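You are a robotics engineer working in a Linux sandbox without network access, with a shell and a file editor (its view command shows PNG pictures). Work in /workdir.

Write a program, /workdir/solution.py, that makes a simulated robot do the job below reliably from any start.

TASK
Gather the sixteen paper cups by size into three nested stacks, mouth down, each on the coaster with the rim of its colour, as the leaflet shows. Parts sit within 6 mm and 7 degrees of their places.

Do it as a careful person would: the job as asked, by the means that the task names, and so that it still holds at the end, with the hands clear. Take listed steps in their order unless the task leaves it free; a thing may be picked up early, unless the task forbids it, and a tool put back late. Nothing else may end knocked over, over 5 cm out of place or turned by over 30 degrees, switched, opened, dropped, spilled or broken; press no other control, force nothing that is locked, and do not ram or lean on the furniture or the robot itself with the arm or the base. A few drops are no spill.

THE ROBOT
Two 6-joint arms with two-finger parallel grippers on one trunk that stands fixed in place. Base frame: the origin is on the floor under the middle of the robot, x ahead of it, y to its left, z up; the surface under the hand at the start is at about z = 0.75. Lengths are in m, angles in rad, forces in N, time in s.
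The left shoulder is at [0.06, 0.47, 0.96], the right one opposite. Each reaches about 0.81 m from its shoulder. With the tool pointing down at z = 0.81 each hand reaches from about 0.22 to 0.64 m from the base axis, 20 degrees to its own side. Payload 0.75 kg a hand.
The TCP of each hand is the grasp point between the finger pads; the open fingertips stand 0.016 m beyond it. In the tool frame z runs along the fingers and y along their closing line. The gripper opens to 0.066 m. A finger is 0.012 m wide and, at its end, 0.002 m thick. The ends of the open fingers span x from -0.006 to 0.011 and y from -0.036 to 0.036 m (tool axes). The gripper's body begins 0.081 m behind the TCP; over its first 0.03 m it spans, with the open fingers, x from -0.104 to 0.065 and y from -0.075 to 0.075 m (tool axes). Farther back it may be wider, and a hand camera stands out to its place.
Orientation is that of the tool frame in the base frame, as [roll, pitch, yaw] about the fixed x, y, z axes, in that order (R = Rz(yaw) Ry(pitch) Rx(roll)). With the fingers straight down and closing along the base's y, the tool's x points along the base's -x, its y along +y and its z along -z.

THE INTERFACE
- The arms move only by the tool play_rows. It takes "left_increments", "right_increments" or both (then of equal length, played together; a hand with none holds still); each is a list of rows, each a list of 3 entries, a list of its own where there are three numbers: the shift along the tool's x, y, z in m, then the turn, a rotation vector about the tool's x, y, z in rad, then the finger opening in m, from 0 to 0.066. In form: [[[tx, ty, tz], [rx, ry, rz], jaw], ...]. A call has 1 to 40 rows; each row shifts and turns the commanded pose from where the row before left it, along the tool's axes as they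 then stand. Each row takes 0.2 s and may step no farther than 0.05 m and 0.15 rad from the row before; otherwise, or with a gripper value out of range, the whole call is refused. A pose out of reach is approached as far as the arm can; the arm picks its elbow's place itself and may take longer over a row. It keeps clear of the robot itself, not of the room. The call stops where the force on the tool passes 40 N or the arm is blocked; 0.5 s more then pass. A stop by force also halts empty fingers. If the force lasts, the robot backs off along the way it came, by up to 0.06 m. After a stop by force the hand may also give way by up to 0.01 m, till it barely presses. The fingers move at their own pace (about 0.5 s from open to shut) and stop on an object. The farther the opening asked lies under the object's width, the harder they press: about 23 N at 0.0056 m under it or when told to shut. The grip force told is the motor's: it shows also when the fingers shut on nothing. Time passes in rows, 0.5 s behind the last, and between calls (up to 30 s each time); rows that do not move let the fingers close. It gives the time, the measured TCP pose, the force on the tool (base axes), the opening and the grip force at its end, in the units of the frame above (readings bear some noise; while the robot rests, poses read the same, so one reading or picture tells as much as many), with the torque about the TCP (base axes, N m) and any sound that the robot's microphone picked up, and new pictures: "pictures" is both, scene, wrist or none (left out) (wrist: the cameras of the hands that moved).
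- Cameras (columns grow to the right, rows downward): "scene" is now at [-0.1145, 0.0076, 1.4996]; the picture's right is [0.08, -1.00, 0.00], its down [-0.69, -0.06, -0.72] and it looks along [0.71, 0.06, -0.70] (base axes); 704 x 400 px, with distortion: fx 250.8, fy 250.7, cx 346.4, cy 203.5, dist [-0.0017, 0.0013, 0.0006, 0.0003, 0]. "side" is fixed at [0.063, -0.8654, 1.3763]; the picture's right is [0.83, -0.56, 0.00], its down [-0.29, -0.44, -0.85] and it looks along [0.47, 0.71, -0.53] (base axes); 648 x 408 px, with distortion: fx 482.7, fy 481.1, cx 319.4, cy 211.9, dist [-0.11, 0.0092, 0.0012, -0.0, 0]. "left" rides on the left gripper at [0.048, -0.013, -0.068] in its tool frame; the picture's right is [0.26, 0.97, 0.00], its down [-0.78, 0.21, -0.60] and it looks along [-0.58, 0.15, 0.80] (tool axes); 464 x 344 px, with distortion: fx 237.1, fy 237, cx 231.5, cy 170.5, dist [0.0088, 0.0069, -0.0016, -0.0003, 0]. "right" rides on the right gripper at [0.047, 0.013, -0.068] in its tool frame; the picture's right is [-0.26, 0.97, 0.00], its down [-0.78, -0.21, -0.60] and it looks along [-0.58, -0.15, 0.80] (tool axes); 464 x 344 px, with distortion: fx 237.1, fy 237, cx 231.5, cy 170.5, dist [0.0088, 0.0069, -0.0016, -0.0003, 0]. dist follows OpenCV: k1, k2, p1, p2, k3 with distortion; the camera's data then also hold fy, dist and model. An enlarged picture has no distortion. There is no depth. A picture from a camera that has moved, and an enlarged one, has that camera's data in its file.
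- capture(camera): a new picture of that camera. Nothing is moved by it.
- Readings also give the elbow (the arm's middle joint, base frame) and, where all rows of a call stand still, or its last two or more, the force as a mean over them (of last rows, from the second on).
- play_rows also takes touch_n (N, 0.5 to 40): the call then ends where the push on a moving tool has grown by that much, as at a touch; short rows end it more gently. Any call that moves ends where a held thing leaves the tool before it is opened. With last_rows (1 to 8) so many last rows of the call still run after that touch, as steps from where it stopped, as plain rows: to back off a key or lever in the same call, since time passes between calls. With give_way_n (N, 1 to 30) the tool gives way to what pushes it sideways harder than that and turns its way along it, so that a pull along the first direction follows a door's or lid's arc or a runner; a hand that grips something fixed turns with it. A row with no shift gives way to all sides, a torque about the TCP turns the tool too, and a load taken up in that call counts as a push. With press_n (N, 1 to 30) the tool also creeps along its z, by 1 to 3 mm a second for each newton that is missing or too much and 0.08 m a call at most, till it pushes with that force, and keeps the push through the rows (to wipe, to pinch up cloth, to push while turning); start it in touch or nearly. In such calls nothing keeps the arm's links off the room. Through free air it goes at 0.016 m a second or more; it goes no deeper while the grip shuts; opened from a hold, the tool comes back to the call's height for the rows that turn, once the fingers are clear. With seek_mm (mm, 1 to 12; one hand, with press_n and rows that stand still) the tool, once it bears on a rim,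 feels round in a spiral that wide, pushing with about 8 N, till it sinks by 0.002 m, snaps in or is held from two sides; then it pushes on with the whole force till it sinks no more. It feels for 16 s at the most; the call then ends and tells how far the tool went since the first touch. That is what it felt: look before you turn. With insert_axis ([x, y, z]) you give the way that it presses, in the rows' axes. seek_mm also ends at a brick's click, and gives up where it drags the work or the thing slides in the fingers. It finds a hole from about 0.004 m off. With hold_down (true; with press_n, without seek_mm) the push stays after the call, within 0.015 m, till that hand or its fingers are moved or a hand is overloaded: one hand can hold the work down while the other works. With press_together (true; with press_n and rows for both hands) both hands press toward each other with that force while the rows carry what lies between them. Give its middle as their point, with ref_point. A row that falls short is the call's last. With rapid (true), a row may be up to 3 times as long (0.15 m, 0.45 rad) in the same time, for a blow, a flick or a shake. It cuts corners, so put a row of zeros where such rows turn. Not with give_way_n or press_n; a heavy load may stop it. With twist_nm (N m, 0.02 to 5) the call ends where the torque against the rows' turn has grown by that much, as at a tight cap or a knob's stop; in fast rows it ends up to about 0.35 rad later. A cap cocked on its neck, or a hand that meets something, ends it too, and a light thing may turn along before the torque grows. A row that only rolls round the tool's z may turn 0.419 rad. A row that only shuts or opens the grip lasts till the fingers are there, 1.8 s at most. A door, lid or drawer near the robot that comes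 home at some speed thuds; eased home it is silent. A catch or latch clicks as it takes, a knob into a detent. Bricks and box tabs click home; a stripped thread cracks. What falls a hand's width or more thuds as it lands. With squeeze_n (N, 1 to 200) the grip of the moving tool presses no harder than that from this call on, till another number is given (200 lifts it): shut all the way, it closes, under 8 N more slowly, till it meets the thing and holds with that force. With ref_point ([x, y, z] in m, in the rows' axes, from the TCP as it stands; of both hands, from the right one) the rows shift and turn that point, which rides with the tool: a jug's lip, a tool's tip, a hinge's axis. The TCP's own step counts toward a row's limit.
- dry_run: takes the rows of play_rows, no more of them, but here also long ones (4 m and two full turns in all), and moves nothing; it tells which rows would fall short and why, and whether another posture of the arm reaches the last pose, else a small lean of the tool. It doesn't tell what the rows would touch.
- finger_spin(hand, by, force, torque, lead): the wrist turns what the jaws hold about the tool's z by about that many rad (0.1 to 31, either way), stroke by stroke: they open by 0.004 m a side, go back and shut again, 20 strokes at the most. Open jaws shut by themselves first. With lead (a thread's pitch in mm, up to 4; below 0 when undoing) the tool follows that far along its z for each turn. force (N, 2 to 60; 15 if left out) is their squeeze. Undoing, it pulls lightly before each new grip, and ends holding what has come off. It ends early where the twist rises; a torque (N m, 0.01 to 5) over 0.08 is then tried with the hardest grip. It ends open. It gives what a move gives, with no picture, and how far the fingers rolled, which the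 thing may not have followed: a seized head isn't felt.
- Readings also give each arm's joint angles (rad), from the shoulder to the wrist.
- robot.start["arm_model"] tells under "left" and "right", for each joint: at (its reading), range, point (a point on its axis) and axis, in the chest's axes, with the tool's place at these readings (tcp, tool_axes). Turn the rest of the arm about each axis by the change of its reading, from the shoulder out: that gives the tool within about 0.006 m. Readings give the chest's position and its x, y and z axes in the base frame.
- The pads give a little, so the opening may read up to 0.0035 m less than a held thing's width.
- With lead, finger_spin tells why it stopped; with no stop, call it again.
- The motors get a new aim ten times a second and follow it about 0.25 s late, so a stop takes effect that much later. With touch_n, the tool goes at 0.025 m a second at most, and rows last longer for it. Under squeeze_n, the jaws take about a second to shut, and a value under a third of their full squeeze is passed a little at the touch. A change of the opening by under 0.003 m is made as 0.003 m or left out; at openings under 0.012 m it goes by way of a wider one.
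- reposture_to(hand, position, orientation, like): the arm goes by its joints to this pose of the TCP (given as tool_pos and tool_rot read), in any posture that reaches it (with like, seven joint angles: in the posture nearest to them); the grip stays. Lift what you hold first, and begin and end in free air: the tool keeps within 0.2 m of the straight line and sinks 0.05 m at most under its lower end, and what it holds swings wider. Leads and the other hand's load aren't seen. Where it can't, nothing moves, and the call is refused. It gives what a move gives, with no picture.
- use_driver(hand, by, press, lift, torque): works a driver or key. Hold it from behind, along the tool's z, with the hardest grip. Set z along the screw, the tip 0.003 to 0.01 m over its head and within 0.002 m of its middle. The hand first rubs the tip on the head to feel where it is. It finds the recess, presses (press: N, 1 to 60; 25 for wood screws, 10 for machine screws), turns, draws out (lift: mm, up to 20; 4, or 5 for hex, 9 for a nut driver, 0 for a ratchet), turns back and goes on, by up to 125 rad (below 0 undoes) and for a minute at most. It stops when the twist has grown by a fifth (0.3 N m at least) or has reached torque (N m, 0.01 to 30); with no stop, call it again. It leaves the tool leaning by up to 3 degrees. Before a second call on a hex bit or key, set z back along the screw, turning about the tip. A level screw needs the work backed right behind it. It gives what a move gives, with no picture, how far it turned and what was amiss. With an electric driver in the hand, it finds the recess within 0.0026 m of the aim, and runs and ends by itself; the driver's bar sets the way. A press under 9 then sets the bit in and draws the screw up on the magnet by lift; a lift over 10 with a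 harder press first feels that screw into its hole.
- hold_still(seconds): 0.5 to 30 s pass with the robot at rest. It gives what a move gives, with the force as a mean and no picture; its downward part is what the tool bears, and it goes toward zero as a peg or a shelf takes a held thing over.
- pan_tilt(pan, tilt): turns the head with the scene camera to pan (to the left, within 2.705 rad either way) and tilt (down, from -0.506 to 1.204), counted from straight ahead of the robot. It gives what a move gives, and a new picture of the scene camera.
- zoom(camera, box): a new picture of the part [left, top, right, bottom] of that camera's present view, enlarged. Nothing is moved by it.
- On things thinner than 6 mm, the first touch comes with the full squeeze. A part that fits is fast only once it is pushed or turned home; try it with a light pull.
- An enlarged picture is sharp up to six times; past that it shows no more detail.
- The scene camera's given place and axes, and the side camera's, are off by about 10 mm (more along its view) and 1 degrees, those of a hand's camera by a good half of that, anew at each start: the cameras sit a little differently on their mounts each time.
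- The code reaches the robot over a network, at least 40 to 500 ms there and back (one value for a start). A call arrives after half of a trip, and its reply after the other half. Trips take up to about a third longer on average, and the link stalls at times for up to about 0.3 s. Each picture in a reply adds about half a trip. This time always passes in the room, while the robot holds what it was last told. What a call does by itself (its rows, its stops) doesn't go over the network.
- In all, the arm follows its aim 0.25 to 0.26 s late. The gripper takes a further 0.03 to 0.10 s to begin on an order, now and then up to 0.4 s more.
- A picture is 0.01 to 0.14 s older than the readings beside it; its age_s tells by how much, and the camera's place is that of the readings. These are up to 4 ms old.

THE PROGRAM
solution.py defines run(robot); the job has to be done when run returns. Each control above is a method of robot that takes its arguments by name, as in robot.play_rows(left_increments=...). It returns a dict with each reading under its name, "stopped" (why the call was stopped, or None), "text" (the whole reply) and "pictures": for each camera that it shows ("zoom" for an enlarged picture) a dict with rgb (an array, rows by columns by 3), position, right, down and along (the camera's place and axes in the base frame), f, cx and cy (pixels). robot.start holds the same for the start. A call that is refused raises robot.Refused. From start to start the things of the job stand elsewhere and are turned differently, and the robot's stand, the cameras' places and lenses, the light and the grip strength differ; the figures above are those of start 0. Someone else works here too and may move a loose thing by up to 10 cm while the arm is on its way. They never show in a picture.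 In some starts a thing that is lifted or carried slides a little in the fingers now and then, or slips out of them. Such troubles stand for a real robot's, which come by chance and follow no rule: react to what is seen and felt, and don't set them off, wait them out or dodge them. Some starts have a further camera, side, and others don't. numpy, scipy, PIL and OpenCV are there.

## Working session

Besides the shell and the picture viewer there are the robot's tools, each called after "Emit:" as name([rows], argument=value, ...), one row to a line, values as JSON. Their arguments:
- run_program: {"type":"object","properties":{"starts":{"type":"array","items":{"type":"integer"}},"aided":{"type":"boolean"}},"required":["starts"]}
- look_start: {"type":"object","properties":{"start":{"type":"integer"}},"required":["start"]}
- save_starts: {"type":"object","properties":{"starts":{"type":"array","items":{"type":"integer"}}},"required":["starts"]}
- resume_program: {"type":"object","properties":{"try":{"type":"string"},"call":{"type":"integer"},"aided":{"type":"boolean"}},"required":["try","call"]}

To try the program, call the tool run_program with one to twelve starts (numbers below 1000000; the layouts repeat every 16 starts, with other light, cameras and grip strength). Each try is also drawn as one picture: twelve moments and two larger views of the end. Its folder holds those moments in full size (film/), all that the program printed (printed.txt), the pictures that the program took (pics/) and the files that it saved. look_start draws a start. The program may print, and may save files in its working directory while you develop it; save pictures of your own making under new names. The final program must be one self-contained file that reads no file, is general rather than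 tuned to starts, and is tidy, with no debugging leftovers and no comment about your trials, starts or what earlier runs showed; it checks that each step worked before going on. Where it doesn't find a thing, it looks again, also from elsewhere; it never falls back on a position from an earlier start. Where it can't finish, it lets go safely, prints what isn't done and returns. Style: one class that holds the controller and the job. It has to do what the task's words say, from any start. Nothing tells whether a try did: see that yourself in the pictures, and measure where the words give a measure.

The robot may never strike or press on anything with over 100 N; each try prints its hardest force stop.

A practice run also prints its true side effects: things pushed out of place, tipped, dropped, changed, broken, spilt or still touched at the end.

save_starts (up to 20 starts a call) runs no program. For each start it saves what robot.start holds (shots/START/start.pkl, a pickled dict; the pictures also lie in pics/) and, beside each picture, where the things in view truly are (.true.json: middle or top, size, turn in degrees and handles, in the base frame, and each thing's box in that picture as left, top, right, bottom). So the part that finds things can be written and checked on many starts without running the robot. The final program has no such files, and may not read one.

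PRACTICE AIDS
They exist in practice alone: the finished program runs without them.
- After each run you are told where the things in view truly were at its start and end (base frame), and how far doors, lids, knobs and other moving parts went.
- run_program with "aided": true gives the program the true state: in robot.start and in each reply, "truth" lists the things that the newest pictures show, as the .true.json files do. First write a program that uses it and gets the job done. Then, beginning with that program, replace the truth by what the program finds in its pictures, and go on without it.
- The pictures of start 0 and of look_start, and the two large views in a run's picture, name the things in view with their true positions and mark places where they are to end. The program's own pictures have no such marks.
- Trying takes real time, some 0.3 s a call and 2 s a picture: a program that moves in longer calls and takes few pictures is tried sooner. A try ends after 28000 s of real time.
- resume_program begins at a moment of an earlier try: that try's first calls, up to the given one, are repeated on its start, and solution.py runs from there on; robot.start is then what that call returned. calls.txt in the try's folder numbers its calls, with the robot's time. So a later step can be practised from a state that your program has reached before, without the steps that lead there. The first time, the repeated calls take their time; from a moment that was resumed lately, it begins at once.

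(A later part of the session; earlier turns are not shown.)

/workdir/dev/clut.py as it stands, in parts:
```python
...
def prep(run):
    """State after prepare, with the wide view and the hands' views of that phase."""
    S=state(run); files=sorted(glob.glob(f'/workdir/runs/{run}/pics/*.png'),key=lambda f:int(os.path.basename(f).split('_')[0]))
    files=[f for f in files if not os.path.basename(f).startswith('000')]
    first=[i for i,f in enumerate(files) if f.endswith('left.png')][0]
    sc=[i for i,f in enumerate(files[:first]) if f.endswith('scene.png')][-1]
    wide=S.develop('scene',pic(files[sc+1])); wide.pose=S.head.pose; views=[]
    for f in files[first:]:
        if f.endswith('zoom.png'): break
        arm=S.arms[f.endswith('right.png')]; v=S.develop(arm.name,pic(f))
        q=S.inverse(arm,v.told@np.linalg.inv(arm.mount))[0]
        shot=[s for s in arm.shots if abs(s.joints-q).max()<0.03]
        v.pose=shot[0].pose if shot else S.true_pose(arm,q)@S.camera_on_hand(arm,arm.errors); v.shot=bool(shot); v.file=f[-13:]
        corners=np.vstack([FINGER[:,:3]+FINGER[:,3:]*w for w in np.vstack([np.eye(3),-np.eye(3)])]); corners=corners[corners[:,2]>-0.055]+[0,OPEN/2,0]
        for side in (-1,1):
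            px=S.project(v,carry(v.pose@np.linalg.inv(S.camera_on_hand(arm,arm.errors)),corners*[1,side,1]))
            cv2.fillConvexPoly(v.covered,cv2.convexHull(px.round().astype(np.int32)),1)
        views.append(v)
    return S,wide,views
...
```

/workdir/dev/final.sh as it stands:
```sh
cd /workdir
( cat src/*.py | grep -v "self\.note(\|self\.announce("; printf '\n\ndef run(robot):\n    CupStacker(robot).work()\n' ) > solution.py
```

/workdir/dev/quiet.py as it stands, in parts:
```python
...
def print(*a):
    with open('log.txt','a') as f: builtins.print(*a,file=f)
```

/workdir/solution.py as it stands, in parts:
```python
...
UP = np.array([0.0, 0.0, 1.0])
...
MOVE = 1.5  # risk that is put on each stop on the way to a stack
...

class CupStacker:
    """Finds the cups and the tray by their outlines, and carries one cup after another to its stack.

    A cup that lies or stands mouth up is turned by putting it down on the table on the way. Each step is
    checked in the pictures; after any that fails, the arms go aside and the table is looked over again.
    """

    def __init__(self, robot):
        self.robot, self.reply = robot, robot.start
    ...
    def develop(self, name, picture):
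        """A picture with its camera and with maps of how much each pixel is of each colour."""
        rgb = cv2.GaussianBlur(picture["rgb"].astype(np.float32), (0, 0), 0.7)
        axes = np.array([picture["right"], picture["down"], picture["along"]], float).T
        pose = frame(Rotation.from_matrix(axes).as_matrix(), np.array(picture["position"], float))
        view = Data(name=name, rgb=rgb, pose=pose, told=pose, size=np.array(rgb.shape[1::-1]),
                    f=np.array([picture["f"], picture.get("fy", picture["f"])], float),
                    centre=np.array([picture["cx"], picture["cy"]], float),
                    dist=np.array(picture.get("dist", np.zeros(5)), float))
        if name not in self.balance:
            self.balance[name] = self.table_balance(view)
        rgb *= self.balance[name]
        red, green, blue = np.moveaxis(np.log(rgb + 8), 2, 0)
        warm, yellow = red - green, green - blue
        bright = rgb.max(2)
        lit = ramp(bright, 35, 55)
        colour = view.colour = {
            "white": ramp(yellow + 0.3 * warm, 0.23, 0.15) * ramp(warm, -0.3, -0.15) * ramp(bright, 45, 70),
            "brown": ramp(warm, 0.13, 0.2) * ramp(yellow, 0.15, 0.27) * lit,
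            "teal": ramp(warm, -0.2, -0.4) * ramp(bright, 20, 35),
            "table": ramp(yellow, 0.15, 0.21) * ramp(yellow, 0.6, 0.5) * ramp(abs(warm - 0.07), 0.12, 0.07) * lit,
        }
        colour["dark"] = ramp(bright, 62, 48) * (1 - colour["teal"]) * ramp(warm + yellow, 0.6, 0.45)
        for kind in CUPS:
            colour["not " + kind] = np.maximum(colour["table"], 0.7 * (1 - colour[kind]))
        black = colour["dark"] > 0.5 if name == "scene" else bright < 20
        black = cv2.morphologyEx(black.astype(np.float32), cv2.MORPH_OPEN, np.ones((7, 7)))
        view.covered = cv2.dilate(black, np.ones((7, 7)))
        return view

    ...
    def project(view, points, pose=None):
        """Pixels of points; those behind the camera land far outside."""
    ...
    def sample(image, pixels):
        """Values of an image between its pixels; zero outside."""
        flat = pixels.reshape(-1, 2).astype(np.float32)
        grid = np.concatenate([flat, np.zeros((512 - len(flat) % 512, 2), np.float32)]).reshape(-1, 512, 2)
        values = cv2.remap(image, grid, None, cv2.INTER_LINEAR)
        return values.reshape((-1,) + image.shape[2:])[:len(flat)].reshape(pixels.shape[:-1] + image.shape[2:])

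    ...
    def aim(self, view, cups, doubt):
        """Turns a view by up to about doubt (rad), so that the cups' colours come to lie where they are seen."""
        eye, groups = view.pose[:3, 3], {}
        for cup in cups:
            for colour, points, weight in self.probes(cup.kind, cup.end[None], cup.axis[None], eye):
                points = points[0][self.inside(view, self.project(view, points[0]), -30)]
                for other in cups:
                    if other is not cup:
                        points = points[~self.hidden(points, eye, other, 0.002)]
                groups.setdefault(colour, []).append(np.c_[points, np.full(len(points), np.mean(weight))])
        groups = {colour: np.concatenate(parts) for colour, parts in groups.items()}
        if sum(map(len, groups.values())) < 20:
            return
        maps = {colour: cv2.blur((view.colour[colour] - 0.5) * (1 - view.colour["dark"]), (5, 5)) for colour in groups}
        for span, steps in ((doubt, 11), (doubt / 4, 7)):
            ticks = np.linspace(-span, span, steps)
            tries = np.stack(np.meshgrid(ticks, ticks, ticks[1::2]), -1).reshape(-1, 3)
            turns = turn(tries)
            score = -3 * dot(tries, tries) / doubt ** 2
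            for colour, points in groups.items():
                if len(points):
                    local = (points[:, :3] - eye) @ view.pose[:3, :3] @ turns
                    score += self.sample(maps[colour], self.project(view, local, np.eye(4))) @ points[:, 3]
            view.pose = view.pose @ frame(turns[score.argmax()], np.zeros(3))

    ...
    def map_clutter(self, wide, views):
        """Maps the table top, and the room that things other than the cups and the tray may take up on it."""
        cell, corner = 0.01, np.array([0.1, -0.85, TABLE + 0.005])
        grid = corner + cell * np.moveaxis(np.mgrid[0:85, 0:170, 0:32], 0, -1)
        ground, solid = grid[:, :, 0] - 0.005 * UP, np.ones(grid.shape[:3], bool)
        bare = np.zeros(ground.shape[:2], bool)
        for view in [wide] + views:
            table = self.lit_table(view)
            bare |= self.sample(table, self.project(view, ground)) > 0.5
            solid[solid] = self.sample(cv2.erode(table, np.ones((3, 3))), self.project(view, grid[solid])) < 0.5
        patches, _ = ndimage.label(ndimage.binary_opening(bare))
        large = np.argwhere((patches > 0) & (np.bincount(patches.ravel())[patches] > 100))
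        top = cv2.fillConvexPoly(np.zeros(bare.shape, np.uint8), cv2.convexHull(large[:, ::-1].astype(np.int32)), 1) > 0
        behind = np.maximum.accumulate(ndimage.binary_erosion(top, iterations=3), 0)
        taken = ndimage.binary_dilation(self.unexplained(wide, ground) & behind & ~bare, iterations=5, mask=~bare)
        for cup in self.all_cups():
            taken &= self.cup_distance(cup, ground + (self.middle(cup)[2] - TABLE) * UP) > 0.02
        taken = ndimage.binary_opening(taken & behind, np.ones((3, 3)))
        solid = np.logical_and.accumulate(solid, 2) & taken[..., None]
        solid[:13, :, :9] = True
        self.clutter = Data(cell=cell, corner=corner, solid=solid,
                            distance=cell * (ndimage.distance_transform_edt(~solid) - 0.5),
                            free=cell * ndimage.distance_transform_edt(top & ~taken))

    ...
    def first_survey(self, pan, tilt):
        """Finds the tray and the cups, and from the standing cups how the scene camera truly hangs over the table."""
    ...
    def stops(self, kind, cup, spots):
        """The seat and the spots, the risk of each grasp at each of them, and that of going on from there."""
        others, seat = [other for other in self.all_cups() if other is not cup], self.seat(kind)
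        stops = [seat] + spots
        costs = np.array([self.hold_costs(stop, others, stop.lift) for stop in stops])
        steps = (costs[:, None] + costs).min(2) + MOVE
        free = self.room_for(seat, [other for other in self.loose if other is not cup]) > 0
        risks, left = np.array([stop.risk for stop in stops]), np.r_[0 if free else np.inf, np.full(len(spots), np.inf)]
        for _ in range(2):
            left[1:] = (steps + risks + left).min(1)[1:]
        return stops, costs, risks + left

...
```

View /workdir/runs/025_start82/film.png

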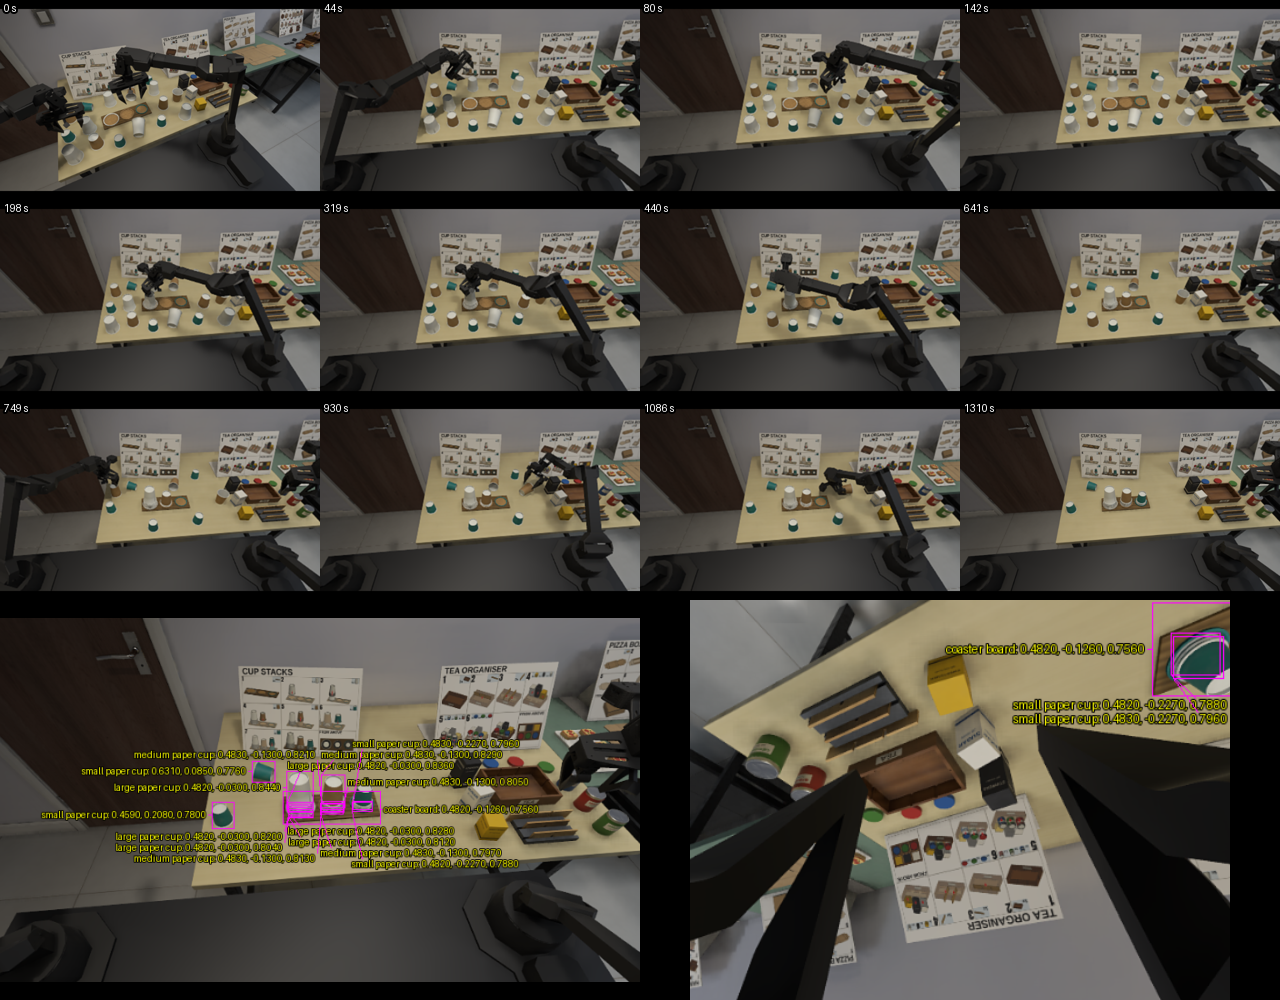

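Emit:
run_program(starts=[82])

```text
start 82: the program ran to its end; ended at 1676 s after 1121 calls; force stops 0; side effects: none; picture: runs/026_start82/film.png
truly, at the start (base frame, m): 
truly, at the end (base frame, m): coaster board middle [0.483, -0.125, 0.756], turned -90.0 degrees; large paper cup middle [0.482, -0.029, 0.828], turned 7.0 degrees; large paper cup middle [0.482, -0.029, 0.82], turned -23.0 degrees; large paper cup middle [0.482, -0.029, 0.844], turned -31.0 degrees; large paper cup middle [0.482, -0.028, 0.812], turned 50.0 degrees; large paper cup middle [0.481, -0.028, 0.804], turned 140.0 degrees; large paper cup middle [0.482, -0.029, 0.836], turned 83.0 degrees; medium paper cup middle [0.485, -0.13, 0.805], turned -103.0 degrees; medium paper cup middle [0.484, -0.13, 0.797], turned -13.0 degrees; medium paper cup middle [0.485, -0.13, 0.813], turned -13.0 degrees; medium paper cup middle [0.485, -0.129, 0.829], turned 93.0 degrees; medium paper cup middle [0.485, -0.129, 0.821], turned -87.0 degrees; small paper cup middle [0.485, -0.225, 0.788], turned -93.0 degrees; small paper cup middle [0.485, -0.225, 0.796], turned -3.0 degrees; small paper cup middle [0.485, -0.224, 0.812], turned -32.0 degrees; small paper cup middle [0.485, -0.224, 0.82], turned 73.0 degrees
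the white cup is not where it was
```

```bash
cd /workdir; cp dev/bak/final_024.py solution.py; head -30 runs/026_start82/mem.txt; echo ...; tail -24 runs/026_start82/mem.txt
```

```text
start (86, 86, 43)
first_survey t 12 rss/hwm/anon (241, 298, 190) traced 26 extra 185
map_clutter t 12 rss/hwm/anon (242, 298, 190) traced 30 extra 55
calibrate t 78 rss/hwm/anon (242, 298, 190) traced 103 extra 92
look_over_clutter t 78 rss/hwm/anon (242, 298, 190) traced 103 extra 0
calibrate t 135 rss/hwm/anon (298, 298, 246) traced 169 extra 81
look_over_clutter t 150 rss/hwm/anon (307, 307, 255) traced 191 extra 27
search t 154 rss/hwm/anon (307, 307, 255) traced 191 extra 0
map_clutter t 154 rss/hwm/anon (343, 378, 291) traced 191 extra 64
search t 154 rss/hwm/anon (343, 378, 291) traced 43 extra 0
survey t 154 rss/hwm/anon (343, 378, 291) traced 17 extra 25
plan t 154 rss/hwm/anon (343, 378, 291) traced 17 extra 18
pick t 163 rss/hwm/anon (343, 378, 291) traced 37 extra 29
survey t 169 rss/hwm/anon (343, 378, 291) traced 17 extra 69
plan t 169 rss/hwm/anon (343, 378, 291) traced 17 extra 18
pick t 194 rss/hwm/anon (343, 378, 291) traced 17 extra 49
place t 233 rss/hwm/anon (343, 378, 291) traced 17 extra 53
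survey t 233 rss/hwm/anon (343, 378, 291) traced 17 extra 35
plan t 233 rss/hwm/anon (343, 378, 291) traced 17 extra 18
pick t 258 rss/hwm/anon (343, 378, 292) traced 17 extra 49
place t 295 rss/hwm/anon (343, 378, 292) traced 17 extra 53
survey t 295 rss/hwm/anon (343, 378, 292) traced 17 extra 35
plan t 295 rss/hwm/anon (343, 378, 292) traced 17 extra 18
pick t 318 rss/hwm/anon (343, 378, 292) traced 17 extra 49
place t 363 rss/hwm/anon (343, 378, 292) traced 17 extra 53
survey t 363 rss/hwm/anon (343, 378, 292) traced 17 extra 35
plan t 363 rss/hwm/anon (343, 378, 292) traced 17 extra 18
pick t 388 rss/hwm/anon (343, 378, 292) traced 17 extra 49
place t 433 rss/hwm/anon (343, 378, 292) traced 17 extra 53
survey t 433 rss/hwm/anon (343, 378, 292) traced 17 extra 35
...
pick t 1286 rss/hwm/anon (344, 378, 292) traced 17 extra 49
place t 1321 rss/hwm/anon (344, 378, 292) traced 17 extra 54
survey t 1321 rss/hwm/anon (344, 378, 292) traced 17 extra 35
plan t 1321 rss/hwm/anon (344, 378, 292) traced 17 extra 12
pick t 1348 rss/hwm/anon (344, 378, 292) traced 17 extra 49
place t 1383 rss/hwm/anon (344, 378, 292) traced 17 extra 55
survey t 1383 rss/hwm/anon (344, 378, 292) traced 17 extra 35
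plan t 1383 rss/hwm/anon (344, 468, 292) traced 17 extra 126
pick t 1434 rss/hwm/anon (344, 468, 292) traced 17 extra 49
place t 1469 rss/hwm/anon (344, 468, 292) traced 17 extra 53
survey t 1469 rss/hwm/anon (344, 468, 292) traced 17 extra 35
plan t 1469 rss/hwm/anon (344, 468, 292) traced 17 extra 12
pick t 1492 rss/hwm/anon (344, 468, 292) traced 17 extra 49
place t 1527 rss/hwm/anon (344, 468, 292) traced 17 extra 54
survey t 1527 rss/hwm/anon (344, 468, 292) traced 17 extra 35
plan t 1527 rss/hwm/anon (344, 468, 292) traced 17 extra 125
pick t 1575 rss/hwm/anon (344, 468, 292) traced 17 extra 49
place t 1609 rss/hwm/anon (344, 468, 292) traced 17 extra 51
survey t 1609 rss/hwm/anon (344, 468, 292) traced 17 extra 35
plan t 1609 rss/hwm/anon (344, 468, 292) traced 17 extra 12
pick t 1639 rss/hwm/anon (344, 468, 292) traced 17 extra 49
place t 1674 rss/hwm/anon (344, 468, 292) traced 17 extra 53
survey t 1674 rss/hwm/anon (344, 468, 292) traced 17 extra 35
{'first_survey': 185, 'map_clutter': 64, 'calibrate': 92, 'look_over_clutter': 27, 'search': 0, 'survey': 69, 'plan': 126, 'pick': 49, 'place': 55} (205, 468, 153)
```

```bash
cd /workdir; cp -r src dev/bak/src_024; cat > dev/slim.py <<'EOF'
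import glob
R=[
('''        colour = view.colour = {
''','''        colour = {
'''),
('''            colour["not " + kind] = np.maximum(colour["table"], 0.7 * (1 - colour[kind]))
''','''            colour["not " + kind] = np.maximum(colour["table"], 0.7 * (1 - colour[kind]))
        view.colour = {key: (255 * share).round().astype(np.uint8) for key, share in colour.items()}
'''),
('''        """A picture with its camera and with maps of how much each pixel is of each colour."""
''','''        """A picture with its camera and with maps, in bytes, of how much each pixel is of each colour."""
'''),
('''        """Values of an image between its pixels; zero outside."""
''','''        """Values of an image between its pixels, zero outside; a map in bytes gives 0 to 1."""
'''),
('''        values = cv2.remap(image, grid, None, cv2.INTER_LINEAR)
''','''        values = cv2.remap(image, grid, None, cv2.INTER_LINEAR) / np.float32(255 if image.dtype == np.uint8 else 1)
'''),
('''        maps = {colour: cv2.blur((view.colour[colour] - 0.5) * (1 - view.colour["dark"]), (5, 5)) for colour in groups}
''','''        lit = 1 - view.colour["dark"] / 255
        maps = {colour: cv2.blur((view.colour[colour] / 255 - 0.5) * lit, (5, 5)) for colour in groups}
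'''),
('''        grid = corner + cell * np.moveaxis(np.mgrid[0:85, 0:170, 0:32], 0, -1)
        ground, solid = grid[:, :, 0] - 0.005 * UP, np.ones(grid.shape[:3], bool)
        bare = np.zeros(ground.shape[:2], bool)
''','''        grid = corner + cell * np.moveaxis(np.mgrid[0:85, 0:170, 0:1], 0, -1)[:, :, 0]
        ground, bare = grid - 0.005 * UP, np.zeros(grid.shape[:2], bool)
        solid = np.ones(grid.shape[:2] + (32,), bool)
'''),
('''            solid[solid] = self.sample(cv2.erode(table, np.ones((3, 3))), self.project(view, grid[solid])) < 0.5
''','''            table = cv2.erode(table, np.ones((3, 3)))
            for level in range(solid.shape[2]):
                solid[..., level] &= self.sample(table, self.project(view, grid + level * cell * UP)) < 0.5
'''),
('''        steps = (costs[:, None] + costs).min(2) + MOVE
''','''        steps = np.array([(taking + costs).min(1) for taking in costs]) + MOVE
'''),
]
src={f:open(f).read() for f in sorted(glob.glob('src/*.py'))}
for a,b in R:
    hits=[f for f,t in src.items() if a in t]
    assert len(hits)==1 and src[hits[0]].count(a)==1,(a,hits)
    src[hits[0]]=src[hits[0]].replace(a,b)
for f,t in src.items(): open(f,'w').write(t)
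EOF
python dev/slim.py; bash dev/final.sh; python dev/lint.py; grep -n "\.colour\b\|self\.sample(" solution.py | cut -c1-150; python -c "import numpy,cv2;print(numpy.__version__,cv2.__version__)"; cat dev/t48.py | head -40; ls runs/025_start64/pics | sort -n | head -30
```

```text
unused top {'run'}
dups []
unused methods {'__init__'}
clash set()
undefined self. set()
unused Data fields {'sharp'}
212:        view.colour = {key: (255 * share).round().astype(np.uint8) for key, share in colour.items()}
221:        red, green, blue = np.log(self.sample(view.rgb, self.project(view, ground)) + 8).T
346:        seen &= self.sample(view.covered, pixels) < 0.5
365:        rgb = sum(self.sample(view.rgb, line + step * sideways) for step in (-1.5, 0, 1.5)) / 3
374:        grey = self.sample(view.colour["white"], line)
379:            strength[rows] = change[rows] * (0.2 + 0.8 * self.sample(view.colour[colour], line[rows, :-8]))
473:            values = self.sample(view.colour[colour], self.project(view, points))
495:        lit = 1 - view.colour["dark"] / 255
496:        maps = {colour: cv2.blur((view.colour[colour] / 255 - 0.5) * lit, (5, 5)) for colour in groups}
505:                    score += self.sample(maps[colour], self.project(view, local, np.eye(4))) @ points[:, 3]
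626:        near = cv2.blur(view.colour[kind], (15, 15))
627:        grid = grid[self.sample(near, self.project(view, middles)) > (0.6 if kind == "white" else 0.12)]
724:        maps = np.stack([self.sample(view.colour[name], pixels) for name in ("brown", "table", "white", "teal")], -1)
945:        odd = self.inside(view, pixels) & (self.sample(cv2.medianBlur(view.colour["table"], 5), pixels) < 0.5)
959:            bare |= self.sample(table, self.project(view, ground)) > 0.5
962:                solid[..., level] &= self.sample(table, self.project(view, grid + level * cell * UP)) < 0.5
2.3.5 4.12.0
exec(open('/workdir/dev/clut.py').read())
_state=state
def state(run,name='state.pkl'):
    S=_state(run,name); S.balance={}
    for n in ('left','right'): S.develop(n,pic(f'/workdir/runs/{run}/pics/000_{n}.png'))
    S.develop('scene',pic(sorted(glob.glob(f'/workdir/runs/{run}/pics/*_scene.png'))[1])); return S
ims=[]
for run in sys.argv[1:]:
    S,wide,views=prep(run); S.map_clutter(wide,views); im=overlay(S,wide,1); cv2.putText(im,run[-7:],(4,390),0,0.6,(0,255,0),2); ims.append(im)
mont(ims,3,'pics/m.png',640)
000_left.json
000_left.png
000_right.json
000_right.png
000_scene.json
000_scene.png
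000_side.json
000_side.png
006_scene.json
006_scene.png
007_zoom.json
007_zoom.png
008_zoom.json
008_zoom.png
009_zoom.json
009_zoom.png
010_zoom.json
010_zoom.png
011_zoom.json
011_zoom.png
012_zoom.json
012_zoom.png
013_zoom.json
013_zoom.png
015_zoom.json
015_zoom.png
016_zoom.json
016_zoom.png
017_zoom.json
017_zoom.png
```

```bash
cd /workdir; cat > dev/t60.py <<'EOF'
import sys,glob,json,tracemalloc,time
import numpy as np, cv2
from PIL import Image
def load(path):
    ns={}; exec(open(path).read(),ns); return ns
def pic(f):
    d=json.load(open(f.replace('.png','.json'))); d['rgb']=np.array(Image.open(f).convert('RGB')); return d
class Fake:
    def __init__(s,run):
        fs=sorted(glob.glob(f'runs/{run}/pics/*.png'),key=lambda f:int(f.split('/')[-1].split('_')[0]))
        s.scene=[f for f in fs if 'scene' in f][1]; s.z=[f for f in fs if 'zoom' in f]
    def pan_tilt(s,**k): return {'pictures':{'scene':pic(s.scene)}}
    def zoom(s,**k): return {'pictures':{'zoom':pic(s.z.pop(0))}}
old,new=load('dev/bak/final_024.py'),load('solution.py')
for run in sys.argv[1:]:
    out=[]
    for ns in (old,new):
        C=ns['CupStacker']; S=C.__new__(C); S.balance={}; S.robot=Fake(run); S.arms=[]; S.stacks={k:[] for k in ns['CUPS']}; S.take=lambda r:r
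        tracemalloc.start(); t=time.process_time(); wide=S.first_survey(0,0); a=tracemalloc.get_traced_memory()[1]>>20; tracemalloc.reset_peak()
        S.map_clutter(wide,[]); b=tracemalloc.get_traced_memory()[1]>>20; tracemalloc.stop()
        out.append((S,a,b,time.process_time()-t))
    (A,a1,a2,ta),(B,b1,b2,tb)=out
    d=max(min(np.linalg.norm(c.end-o.end) for o in B.loose) for c in A.loose)
    print(run,len(A.loose),len(B.loose),f'max diff {1000*d:.2f} mm tray {1000*np.linalg.norm(A.tray.place-B.tray.place):.2f} clutter diff {(A.clutter.solid!=B.clutter.solid).sum()}/{A.clutter.solid.sum()} mem {a1},{a2} -> {b1},{b2} t {ta:.1f} {tb:.1f}',flush=True)
EOF
(python dev/t60.py 024_start{52..57} > /tmp/a.txt 2>&1 & python dev/t60.py 025_start{64..69} > /tmp/b.txt 2>&1; wait); cat /tmp/a.txt /tmp/b.txt
```

```text
024_start52 16 16 max diff 0.02 mm tray 0.00 clutter diff 1/79010 mem 138,82 -> 125,36 t 10.6 10.6
024_start53 16 16 max diff 0.01 mm tray 0.00 clutter diff 0/68560 mem 124,81 -> 119,36 t 9.7 9.9
024_start54 16 16 max diff 0.01 mm tray 0.00 clutter diff 0/87096 mem 163,81 -> 125,36 t 10.4 10.3
024_start55 16 16 max diff 0.01 mm tray 0.00 clutter diff 0/76587 mem 150,81 -> 122,36 t 10.9 10.4
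024_start56 16 16 max diff 0.00 mm tray 0.00 clutter diff 0/72063 mem 159,81 -> 124,36 t 11.9 11.3
024_start57 16 16 max diff 0.88 mm tray 0.00 clutter diff 0/61281 mem 146,81 -> 123,36 t 10.9 10.8
025_start64 16 16 max diff 0.00 mm tray 0.00 clutter diff 0/74939 mem 146,82 -> 125,36 t 11.8 12.2
025_start65 16 16 max diff 0.01 mm tray 0.00 clutter diff 0/67166 mem 133,81 -> 121,36 t 11.7 11.3
025_start66 16 16 max diff 0.02 mm tray 0.00 clutter diff 0/67320 mem 133,81 -> 124,36 t 11.2 9.7
025_start67 16 16 max diff 0.00 mm tray 0.00 clutter diff 1/103842 mem 150,81 -> 125,36 t 10.7 10.4
025_start68 16 16 max diff 0.01 mm tray 0.00 clutter diff 0/99962 mem 132,81 -> 125,36 t 11.4 11.6
025_start69 16 16 max diff 0.01 mm tray 0.00 clutter diff 0/70843 mem 146,81 -> 122,36 t 10.9 11.2
```

Emit:
run_program(starts=[72,73,74,75,76,77,78,79,96,97,98,99])

```text
start 72: the program ran to its end; ended at 1620 s after 1075 calls; force stops 0; side effects: none; picture: runs/027_start72/film.png
truly, at the start (base frame, m): 
truly, at the end (base frame, m): coaster board middle [0.483, -0.125, 0.756], turned -90.0 degrees; large paper cup middle [0.485, -0.029, 0.828], turned -144.0 degrees; large paper cup middle [0.485, -0.029, 0.812], turned -7.0 degrees; large paper cup middle [0.485, -0.029, 0.844], turned 66.0 degrees; large paper cup middle [0.485, -0.029, 0.82], turned 50.0 degrees; large paper cup middle [0.485, -0.029, 0.804], turned 143.0 degrees; large paper cup middle [0.485, -0.029, 0.836], turned 81.0 degrees; medium paper cup middle [0.484, -0.13, 0.805], turned -104.0 degrees; medium paper cup middle [0.484, -0.13, 0.797], turned 2.0 degrees; medium paper cup middle [0.484, -0.13, 0.813], turned -45.0 degrees; medium paper cup middle [0.485, -0.13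, 0.829], turned 90.0 degrees; medium paper cup middle [0.485, -0.13, 0.821], turned 60.0 degrees; small paper cup middle [0.484, -0.225, 0.796], turned -95.0 degrees; small paper cup middle [0.484, -0.225, 0.788], turned -20.0 degrees; small paper cup middle [0.484, -0.225, 0.812], turned 10.0 degrees; small paper cup middle [0.484, -0.225, 0.82], turned 70.0 degrees
the brown cup is not where it was

start 73: the program ran to its end; ended at 1831 s after 1092 calls; force stops 0; side effects: none; picture: runs/027_start73/film.png
truly, at the start (base frame, m): 
truly, at the end (base frame, m): coaster board middle [0.484, -0.125, 0.756], turned -90.0 degrees; large paper cup middle [0.483, -0.028, 0.836], turned -30.0 degrees; large paper cup middle [0.483, -0.029, 0.828], turned 30.0 degrees; large paper cup middle [0.483, -0.028, 0.844], turned -30.0 degrees; large paper cup middle [0.482, -0.029, 0.82], turned 46.0 degrees; large paper cup middle [0.482, -0.029, 0.812], turned 121.0 degrees; large paper cup middle [0.483, -0.029, 0.804], turned 76.0 degrees; medium paper cup middle [0.486, -0.129, 0.805], turned -105.0 degrees; medium paper cup middle [0.486, -0.129, 0.797], turned 0.0 degrees; medium paper cup middle [0.487, -0.129, 0.813], turned -14.0 degrees; medium paper cup middle [0.487, -0.128, 0.821], turned 107.0 degrees; medium paper cup middle [0.487, -0.128, 0.829], turned 17.0 degrees; small paper cup middle [0.486, -0.225, 0.796], turned -82.0 degrees; small paper cup middle [0.487, -0.225, 0.804], turned 8.0 degrees; small paper cup middle [0.487, -0.225, 0.812], turned 23.0 degrees; small paper cup middle [0.487, -0.225, 0.82], turned 83.0 degrees

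start 74: the program ran to its end; ended at 1633 s after 1124 calls; force stops 0; side effects: none; picture: runs/027_start74/film.png
truly, at the start (base frame, m): 
truly, at the end (base frame, m): coaster board middle [0.482, -0.126, 0.756], turned -90.0 degrees; large paper cup middle [0.482, -0.03, 0.828], turned -161.0 degrees; large paper cup middle [0.482, -0.031, 0.82], turned 65.0 degrees; large paper cup middle [0.482, -0.03, 0.844], turned -30.0 degrees; large paper cup middle [0.482, -0.031, 0.812], turned 50.0 degrees; large paper cup middle [0.481, -0.03, 0.804], turned 110.0 degrees; large paper cup middle [0.482, -0.03, 0.836], turned -135.0 degrees; medium paper cup middle [0.484, -0.13, 0.805], turned -127.0 degrees; medium paper cup middle [0.484, -0.13, 0.797], turned 23.0 degrees; medium paper cup middle [0.484, -0.13, 0.821], turned 45.0 degrees; medium paper cup middle [0.484, -0.13, 0.813], turned -15.0 degrees; medium paper cup middle [0.484, -0.13, 0.829], turned 120.0 degrees; small paper cup middle [0.483, -0.227, 0.788], turned -91.0 degrees; small paper cup middle [0.483, -0.227, 0.796], turned -16.0 degrees; small paper cup middle [0.484, -0.226, 0.812], turned -46.0 degrees; small paper cup middle [0.484, -0.226, 0.82], turned 74.0 degrees
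no room for the right hand

start 75: the program ran to its end; ended at 1484 s after 1107 calls; force stops 0; side effects: none; picture: runs/027_start75/film.png
truly, at the start (base frame, m): 
truly, at the end (base frame, m): coaster board middle [0.483, 0.025, 0.756], turned -90.0 degrees; large paper cup middle [0.483, 0.121, 0.812], turned -112.0 degrees; large paper cup middle [0.484, 0.12, 0.828], turned 127.0 degrees; large paper cup middle [0.483, 0.121, 0.844], turned -133.0 degrees; large paper cup middle [0.483, 0.121, 0.804], turned 38.0 degrees; large paper cup middle [0.484, 0.121, 0.836], turned 157.0 degrees; large paper cup middle [0.483, 0.12, 0.82], turned 158.0 degrees; medium paper cup middle [0.484, 0.021, 0.805], turned 179.0 degrees; medium paper cup middle [0.484, 0.021, 0.797], turned 31.0 degrees; medium paper cup middle [0.485, 0.021, 0.813], turned -1.0 degrees; medium paper cup middle [0.485, 0.021, 0.829], turned 73.0 degrees; medium paper cup middle [0.485, 0.021, 0.821], turned 103.0 degrees; small paper cup middle [0.484, -0.075, 0.804], turned -105.0 degrees; small paper cup middle [0.484, -0.075, 0.796], turned -46.0 degrees; small paper cup middle [0.484, -0.075, 0.812], turned -60.0 degrees; small paper cup middle [0.484, -0.075, 0.82], turned 90.0 degrees

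start 76: the program ran to its end; ended at 1552 s after 1168 calls; force stops 0; side effects: none; picture: runs/027_start76/film.png
truly, at the start (base frame, m): 
truly, at the end (base frame, m): coaster board middle [0.483, -0.025, 0.756], turned -90.0 degrees; large paper cup middle [0.483, 0.071, 0.82], turned -89.0 degrees; large paper cup middle [0.483, 0.071, 0.836], turned 117.0 degrees; large paper cup middle [0.483, 0.071, 0.844], turned -3.0 degrees; large paper cup middle [0.483, 0.071, 0.812], turned 51.0 degrees; large paper cup middle [0.483, 0.071, 0.828], turned 176.0 degrees; large paper cup middle [0.483, 0.071, 0.804], turned -159.0 degrees; medium paper cup middle [0.485, -0.03, 0.805], turned -133.0 degrees; medium paper cup middle [0.485, -0.029, 0.797], turned -29.0 degrees; medium paper cup middle [0.485, -0.029, 0.813], turned 124.0 degrees; medium paper cup middle [0.485, -0.029, 0.829], turned 63.0 degrees; medium paper cup middle [0.485, -0.029, 0.821], turned -72.0 degrees; small paper cup middle [0.484, -0.125, 0.796], turned -112.0 degrees; small paper cup middle [0.484, -0.124, 0.788], turned -37.0 degrees; small paper cup middle [0.484, -0.125, 0.812], turned -52.0 degrees; small paper cup middle [0.484, -0.125, 0.82], turned 113.0 degrees
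the white cup is not where it was
the brown cup has shifted on the way down
the right arm was stopped: stopped in row 28 (right hand): the held thing left the tool; the commanded pose is now the measured one

start 77: the program ran to its end; ended at 1458 s after 1101 calls; force stops 0; side effects: none; picture: runs/027_start77/film.png
truly, at the start (base frame, m): 
truly, at the end (base frame, m): coaster board middle [0.483, -0.025, 0.756], turned -90.0 degrees; large paper cup middle [0.485, 0.07, 0.82], turned -96.0 degrees; large paper cup middle [0.485, 0.07, 0.836], turned 99.0 degrees; large paper cup middle [0.485, 0.07, 0.844], turned -126.0 degrees; large paper cup middle [0.484, 0.07, 0.812], turned 39.0 degrees; large paper cup middle [0.485, 0.07, 0.828], turned 159.0 degrees; large paper cup middle [0.484, 0.07, 0.804], turned -112.0 degrees; medium paper cup middle [0.483, -0.029, 0.805], turned 106.0 degrees; medium paper cup middle [0.483, -0.029, 0.797], turned -29.0 degrees; medium paper cup middle [0.483, -0.029, 0.813], turned 75.0 degrees; medium paper cup middle [0.483, -0.029, 0.829], turned -45.0 degrees; medium paper cup middle [0.483, -0.029, 0.821], turned 15.0 degrees; small paper cup middle [0.481, -0.127, 0.788], turned -99.0 degrees; small paper cup middle [0.481, -0.127, 0.796], turned -9.0 degrees; small paper cup middle [0.481, -0.127, 0.812], turned -70.0 degrees; small paper cup middle [0.481, -0.127, 0.82], turned 80.0 degrees
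the white cup is not where it was

start 78: the program ran to its end; ended at 1677 s after 1133 calls; force stops 0; side effects: none; picture: runs/027_start78/film.png
truly, at the start (base frame, m): 
truly, at the end (base frame, m): coaster board middle [0.483, -0.125, 0.756], turned -90.0 degrees; large paper cup middle [0.482, -0.029, 0.836], turned -19.0 degrees; large paper cup middle [0.482, -0.029, 0.828], turned -49.0 degrees; large paper cup middle [0.482, -0.029, 0.844], turned -34.0 degrees; large paper cup middle [0.482, -0.029, 0.82], turned 56.0 degrees; large paper cup middle [0.482, -0.029, 0.812], turned 145.0 degrees; large paper cup middle [0.482, -0.029, 0.804], turned -139.0 degrees; medium paper cup middle [0.485, -0.128, 0.797], turned -99.0 degrees; medium paper cup middle [0.485, -0.128, 0.805], turned -5.0 degrees; medium paper cup middle [0.484, -0.129, 0.821], turned -109.0 degrees; medium paper cup middle [0.484, -0.128, 0.813], turned 70.0 degrees; medium paper cup middle [0.484, -0.129, 0.829], turned -109.0 degrees; small paper cup middle [0.483, -0.224, 0.788], turned -89.0 degrees; small paper cup middle [0.484, -0.224, 0.796], turned -14.0 degrees; small paper cup middle [0.484, -0.224, 0.812], turned 9.0 degrees; small paper cup middle [0.484, -0.224, 0.82], turned 69.0 degrees

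start 79: the program ran to its end; ended at 1498 s after 1143 calls; force stops 0; side effects: none; picture: runs/027_start79/film.png
truly, at the start (base frame, m): 
truly, at the end (base frame, m): coaster board middle [0.483, -0.125, 0.756], turned -90.0 degrees; large paper cup middle [0.482, -0.031, 0.828], turned -38.0 degrees; large paper cup middle [0.482, -0.031, 0.82], turned 23.0 degrees; large paper cup middle [0.482, -0.031, 0.844], turned -29.0 degrees; large paper cup middle [0.482, -0.031, 0.812], turned 53.0 degrees; large paper cup middle [0.482, -0.031, 0.804], turned 112.0 degrees; large paper cup middle [0.482, -0.031, 0.836], turned 67.0 degrees; medium paper cup middle [0.484, -0.128, 0.797], turned -101.0 degrees; medium paper cup middle [0.485, -0.128, 0.805], turned -11.0 degrees; medium paper cup middle [0.485, -0.128, 0.813], turned -86.0 degrees; medium paper cup middle [0.486, -0.128, 0.821], turned 105.0 degrees; medium paper cup middle [0.486, -0.128, 0.829], turned -135.0 degrees; small paper cup middle [0.484, -0.225, 0.788], turned -102.0 degrees; small paper cup middle [0.484, -0.225, 0.796], turned -28.0 degrees; small paper cup middle [0.484, -0.225, 0.812], turned -54.0 degrees; small paper cup middle [0.484, -0.225, 0.82], turned 75.0 degrees

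start 96: the program ran to its end; ended at 1672 s after 1087 calls; force stops 0; side effects: none; picture: runs/027_start96/film.png
truly, at the start (base frame, m): 
truly, at the end (base frame, m): coaster board middle [0.483, -0.125, 0.756], turned -90.0 degrees; large paper cup middle [0.485, -0.03, 0.828], turned -28.0 degrees; large paper cup middle [0.485, -0.03, 0.82], turned 18.0 degrees; large paper cup middle [0.486, -0.029, 0.844], turned 31.0 degrees; large paper cup middle [0.485, -0.03, 0.812], turned 49.0 degrees; large paper cup middle [0.484, -0.03, 0.804], turned 80.0 degrees; large paper cup middle [0.486, -0.03, 0.836], turned 91.0 degrees; medium paper cup middle [0.484, -0.129, 0.805], turned -103.0 degrees; medium paper cup middle [0.483, -0.129, 0.797], turned 18.0 degrees; medium paper cup middle [0.483, -0.129, 0.813], turned -29.0 degrees; medium paper cup middle [0.484, -0.129, 0.829], turned 106.0 degrees; medium paper cup middle [0.484, -0.129, 0.821], turned 1.0 degrees; small paper cup middle [0.485, -0.225, 0.796], turned -109.0 degrees; small paper cup middle [0.485, -0.225, 0.804], turned -20.0 degrees; small paper cup middle [0.486, -0.225, 0.812], turned 26.0 degrees; small paper cup middle [0.486, -0.225, 0.82], turned 71.0 degrees
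the white cup is not where it was

start 97: the program ran to its end; ended at 1767 s after 1132 calls; force stops 0; side effects: none; picture: runs/027_start97/film.png
truly, at the start (base frame, m): 
truly, at the end (base frame, m): coaster board middle [0.483, -0.125, 0.756], turned -90.0 degrees; large paper cup middle [0.484, -0.029, 0.828], turned -7.0 degrees; large paper cup middle [0.484, -0.028, 0.812], turned -31.0 degrees; large paper cup middle [0.484, -0.029, 0.844], turned -34.0 degrees; large paper cup middle [0.484, -0.029, 0.82], turned 39.0 degrees; large paper cup middle [0.483, -0.028, 0.804], turned 104.0 degrees; large paper cup middle [0.484, -0.029, 0.836], turned -157.0 degrees; medium paper cup middle [0.485, -0.129, 0.797], turned -96.0 degrees; medium paper cup middle [0.485, -0.129, 0.805], turned -22.0 degrees; medium paper cup middle [0.486, -0.129, 0.821], turned -30.0 degrees; medium paper cup middle [0.485, -0.129, 0.813], turned 74.0 degrees; medium paper cup middle [0.486, -0.129, 0.829], turned 0.0 degrees; small paper cup middle [0.484, -0.225, 0.788], turned -96.0 degrees; small paper cup middle [0.484, -0.225, 0.796], turned -21.0 degrees; small paper cup middle [0.483, -0.225, 0.812], turned 7.0 degrees; small paper cup middle [0.483, -0.225, 0.82], turned 67.0 degrees
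the right arm was stopped: stopped in row 10 (right hand): the held thing left the tool; the commanded pose is now the measured one

start 98: the program ran to its end; ended at 1468 s after 1090 calls; force stops 0; side effects: none; picture: runs/027_start98/film.png
truly, at the start (base frame, m): 
truly, at the end (base frame, m): coaster board middle [0.483, -0.125, 0.756], turned -90.0 degrees; large paper cup middle [0.484, -0.03, 0.828], turned -144.0 degrees; large paper cup middle [0.484, -0.031, 0.82], turned -24.0 degrees; large paper cup middle [0.484, -0.03, 0.844], turned 36.0 degrees; large paper cup middle [0.483, -0.031, 0.812], turned 50.0 degrees; large paper cup middle [0.483, -0.03, 0.804], turned 125.0 degrees; large paper cup middle [0.484, -0.03, 0.836], turned 81.0 degrees; medium paper cup middle [0.485, -0.129, 0.805], turned -104.0 degrees; medium paper cup middle [0.485, -0.129, 0.797], turned -14.0 degrees; medium paper cup middle [0.485, -0.129, 0.813], turned -15.0 degrees; medium paper cup middle [0.485, -0.129, 0.829], turned -135.0 degrees; medium paper cup middle [0.485, -0.129, 0.821], turned -90.0 degrees; small paper cup middle [0.484, -0.227, 0.788], turned -93.0 degrees; small paper cup middle [0.484, -0.226, 0.796], turned -3.0 degrees; small paper cup middle [0.485, -0.226, 0.812], turned -33.0 degrees; small paper cup middle [0.485, -0.226, 0.82], turned 72.0 degrees
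the brown cup is not where it was

start 99: the program ran to its end; ended at 1455 s after 1008 calls; force stops 0; side effects: none; picture: runs/027_start99/film.png
truly, at the start (base frame, m): 
truly, at the end (base frame, m): coaster board middle [0.483, -0.025, 0.756], turned -90.0 degrees; large paper cup middle [0.485, 0.069, 0.82], turned -90.0 degrees; large paper cup middle [0.485, 0.069, 0.836], turned 80.0 degrees; large paper cup middle [0.485, 0.069, 0.844], turned -130.0 degrees; large paper cup middle [0.485, 0.069, 0.812], turned 45.0 degrees; large paper cup middle [0.485, 0.069, 0.828], turned 135.0 degrees; large paper cup middle [0.484, 0.069, 0.804], turned -166.0 degrees; medium paper cup middle [0.484, -0.029, 0.805], turned -57.0 degrees; medium paper cup middle [0.484, -0.029, 0.797], turned -28.0 degrees; medium paper cup middle [0.484, -0.029, 0.813], turned 78.0 degrees; medium paper cup middle [0.484, -0.029, 0.829], turned 80.0 degrees; medium paper cup middle [0.484, -0.029, 0.821], turned 110.0 degrees; small paper cup middle [0.485, -0.125, 0.804], turned -121.0 degrees; small paper cup middle [0.485, -0.125, 0.788], turned -31.0 degrees; small paper cup middle [0.486, -0.125, 0.812], turned -61.0 degrees; small paper cup middle [0.486, -0.125, 0.82], turned 59.0 degrees
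```

```bash
cd /workdir; cat > dev/ends.py <<'EOF'
import glob,cv2,sys,numpy as np
ims=[]
for d in sorted(glob.glob(f'runs/{sys.argv[1]}_start*'),key=lambda d:int(d.split('start')[1])):
    fs=sorted(glob.glob(d+'/pics/*zoom*.png'),key=lambda f:int(f.split('/')[-1].split('_')[0]))
    im=cv2.resize(cv2.imread(fs[-1]),(480,272),interpolation=cv2.INTER_AREA); cv2.putText(im,d.split('start')[1],(5,22),0,0.8,(0,0,255),2); ims.append(im)
cv2.imwrite(f'pics/ends_{sys.argv[1]}.png',np.vstack([np.hstack(ims[i:i+3]) for i in range(0,12,3)]))
EOF
python dev/ends.py 027; cmp solution.py runs/027_start72/solution.py && echo same; grep -v "play_rows$\|zoom$\|capture$\|reposture_to$" runs/027_start76/calls.txt | head; grep -v "play_rows$\|zoom$\|capture$\|reposture_to$" runs/027_start97/calls.txt | head
```

```text
same
5 10.6 s pan_tilt
5 12.6 s pan_tilt
```

View /workdir/pics/ends_027.png

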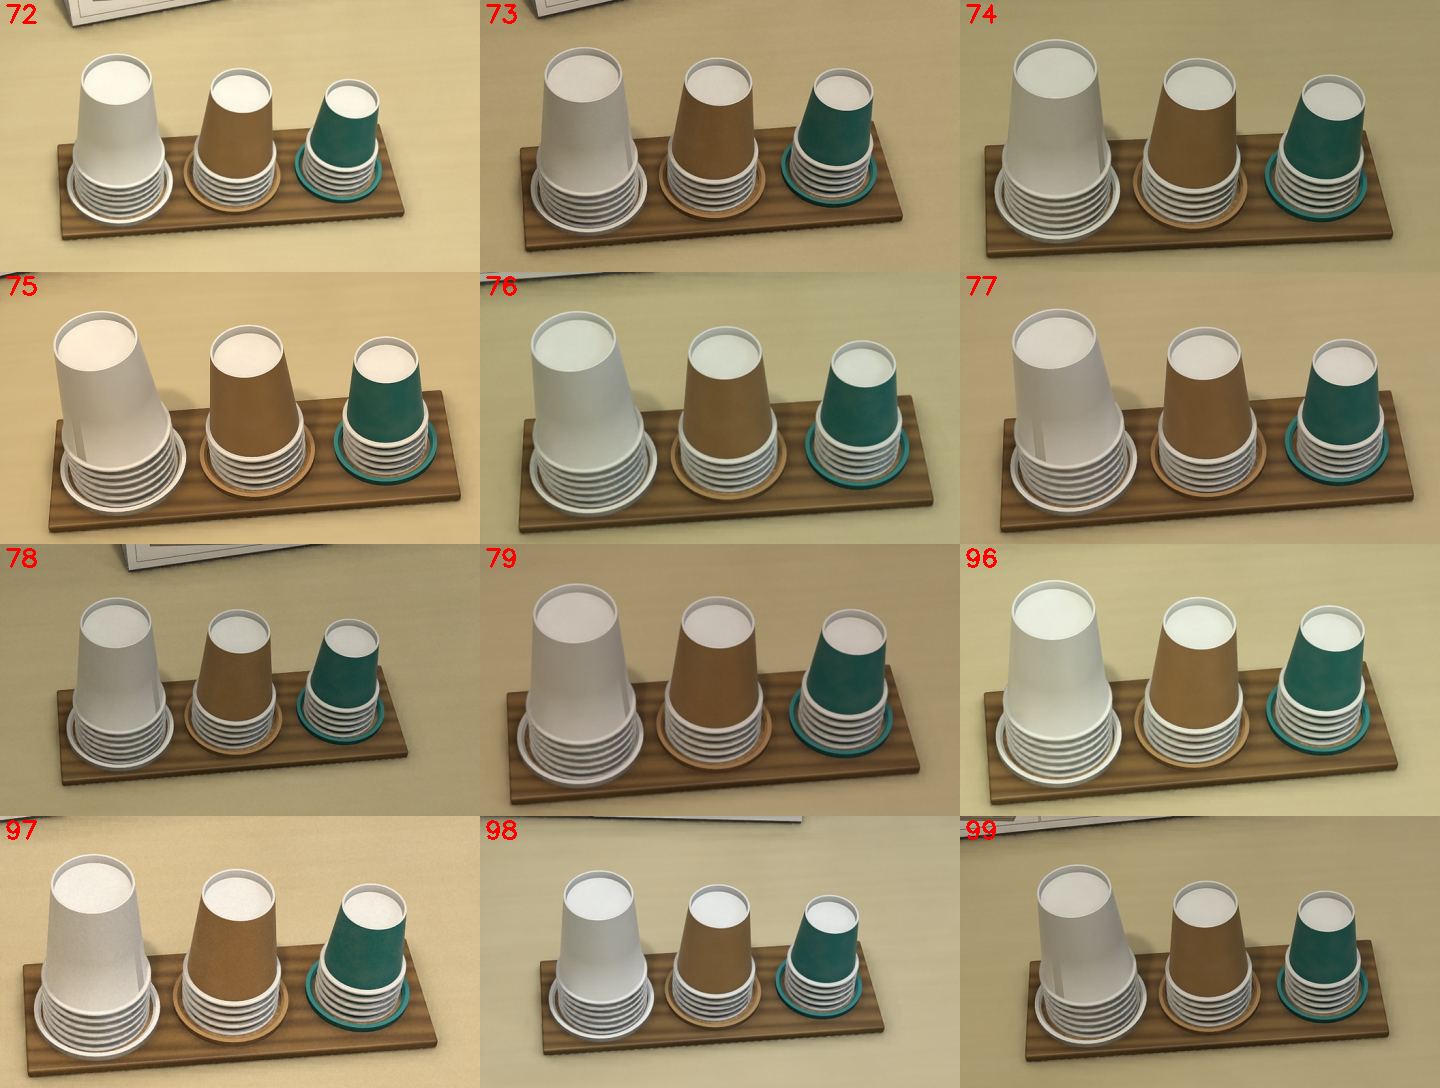

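```bash
cd /workdir; nohup bash dev/watchmem.sh > /tmp/mem.log 2>&1 &
echo $! > /tmp/watchmem.pid; sleep 5; cat /tmp/mem.log
```

```text
06:01:44 3556 14
06:01:46 3555 14
06:01:48 3555 14
```

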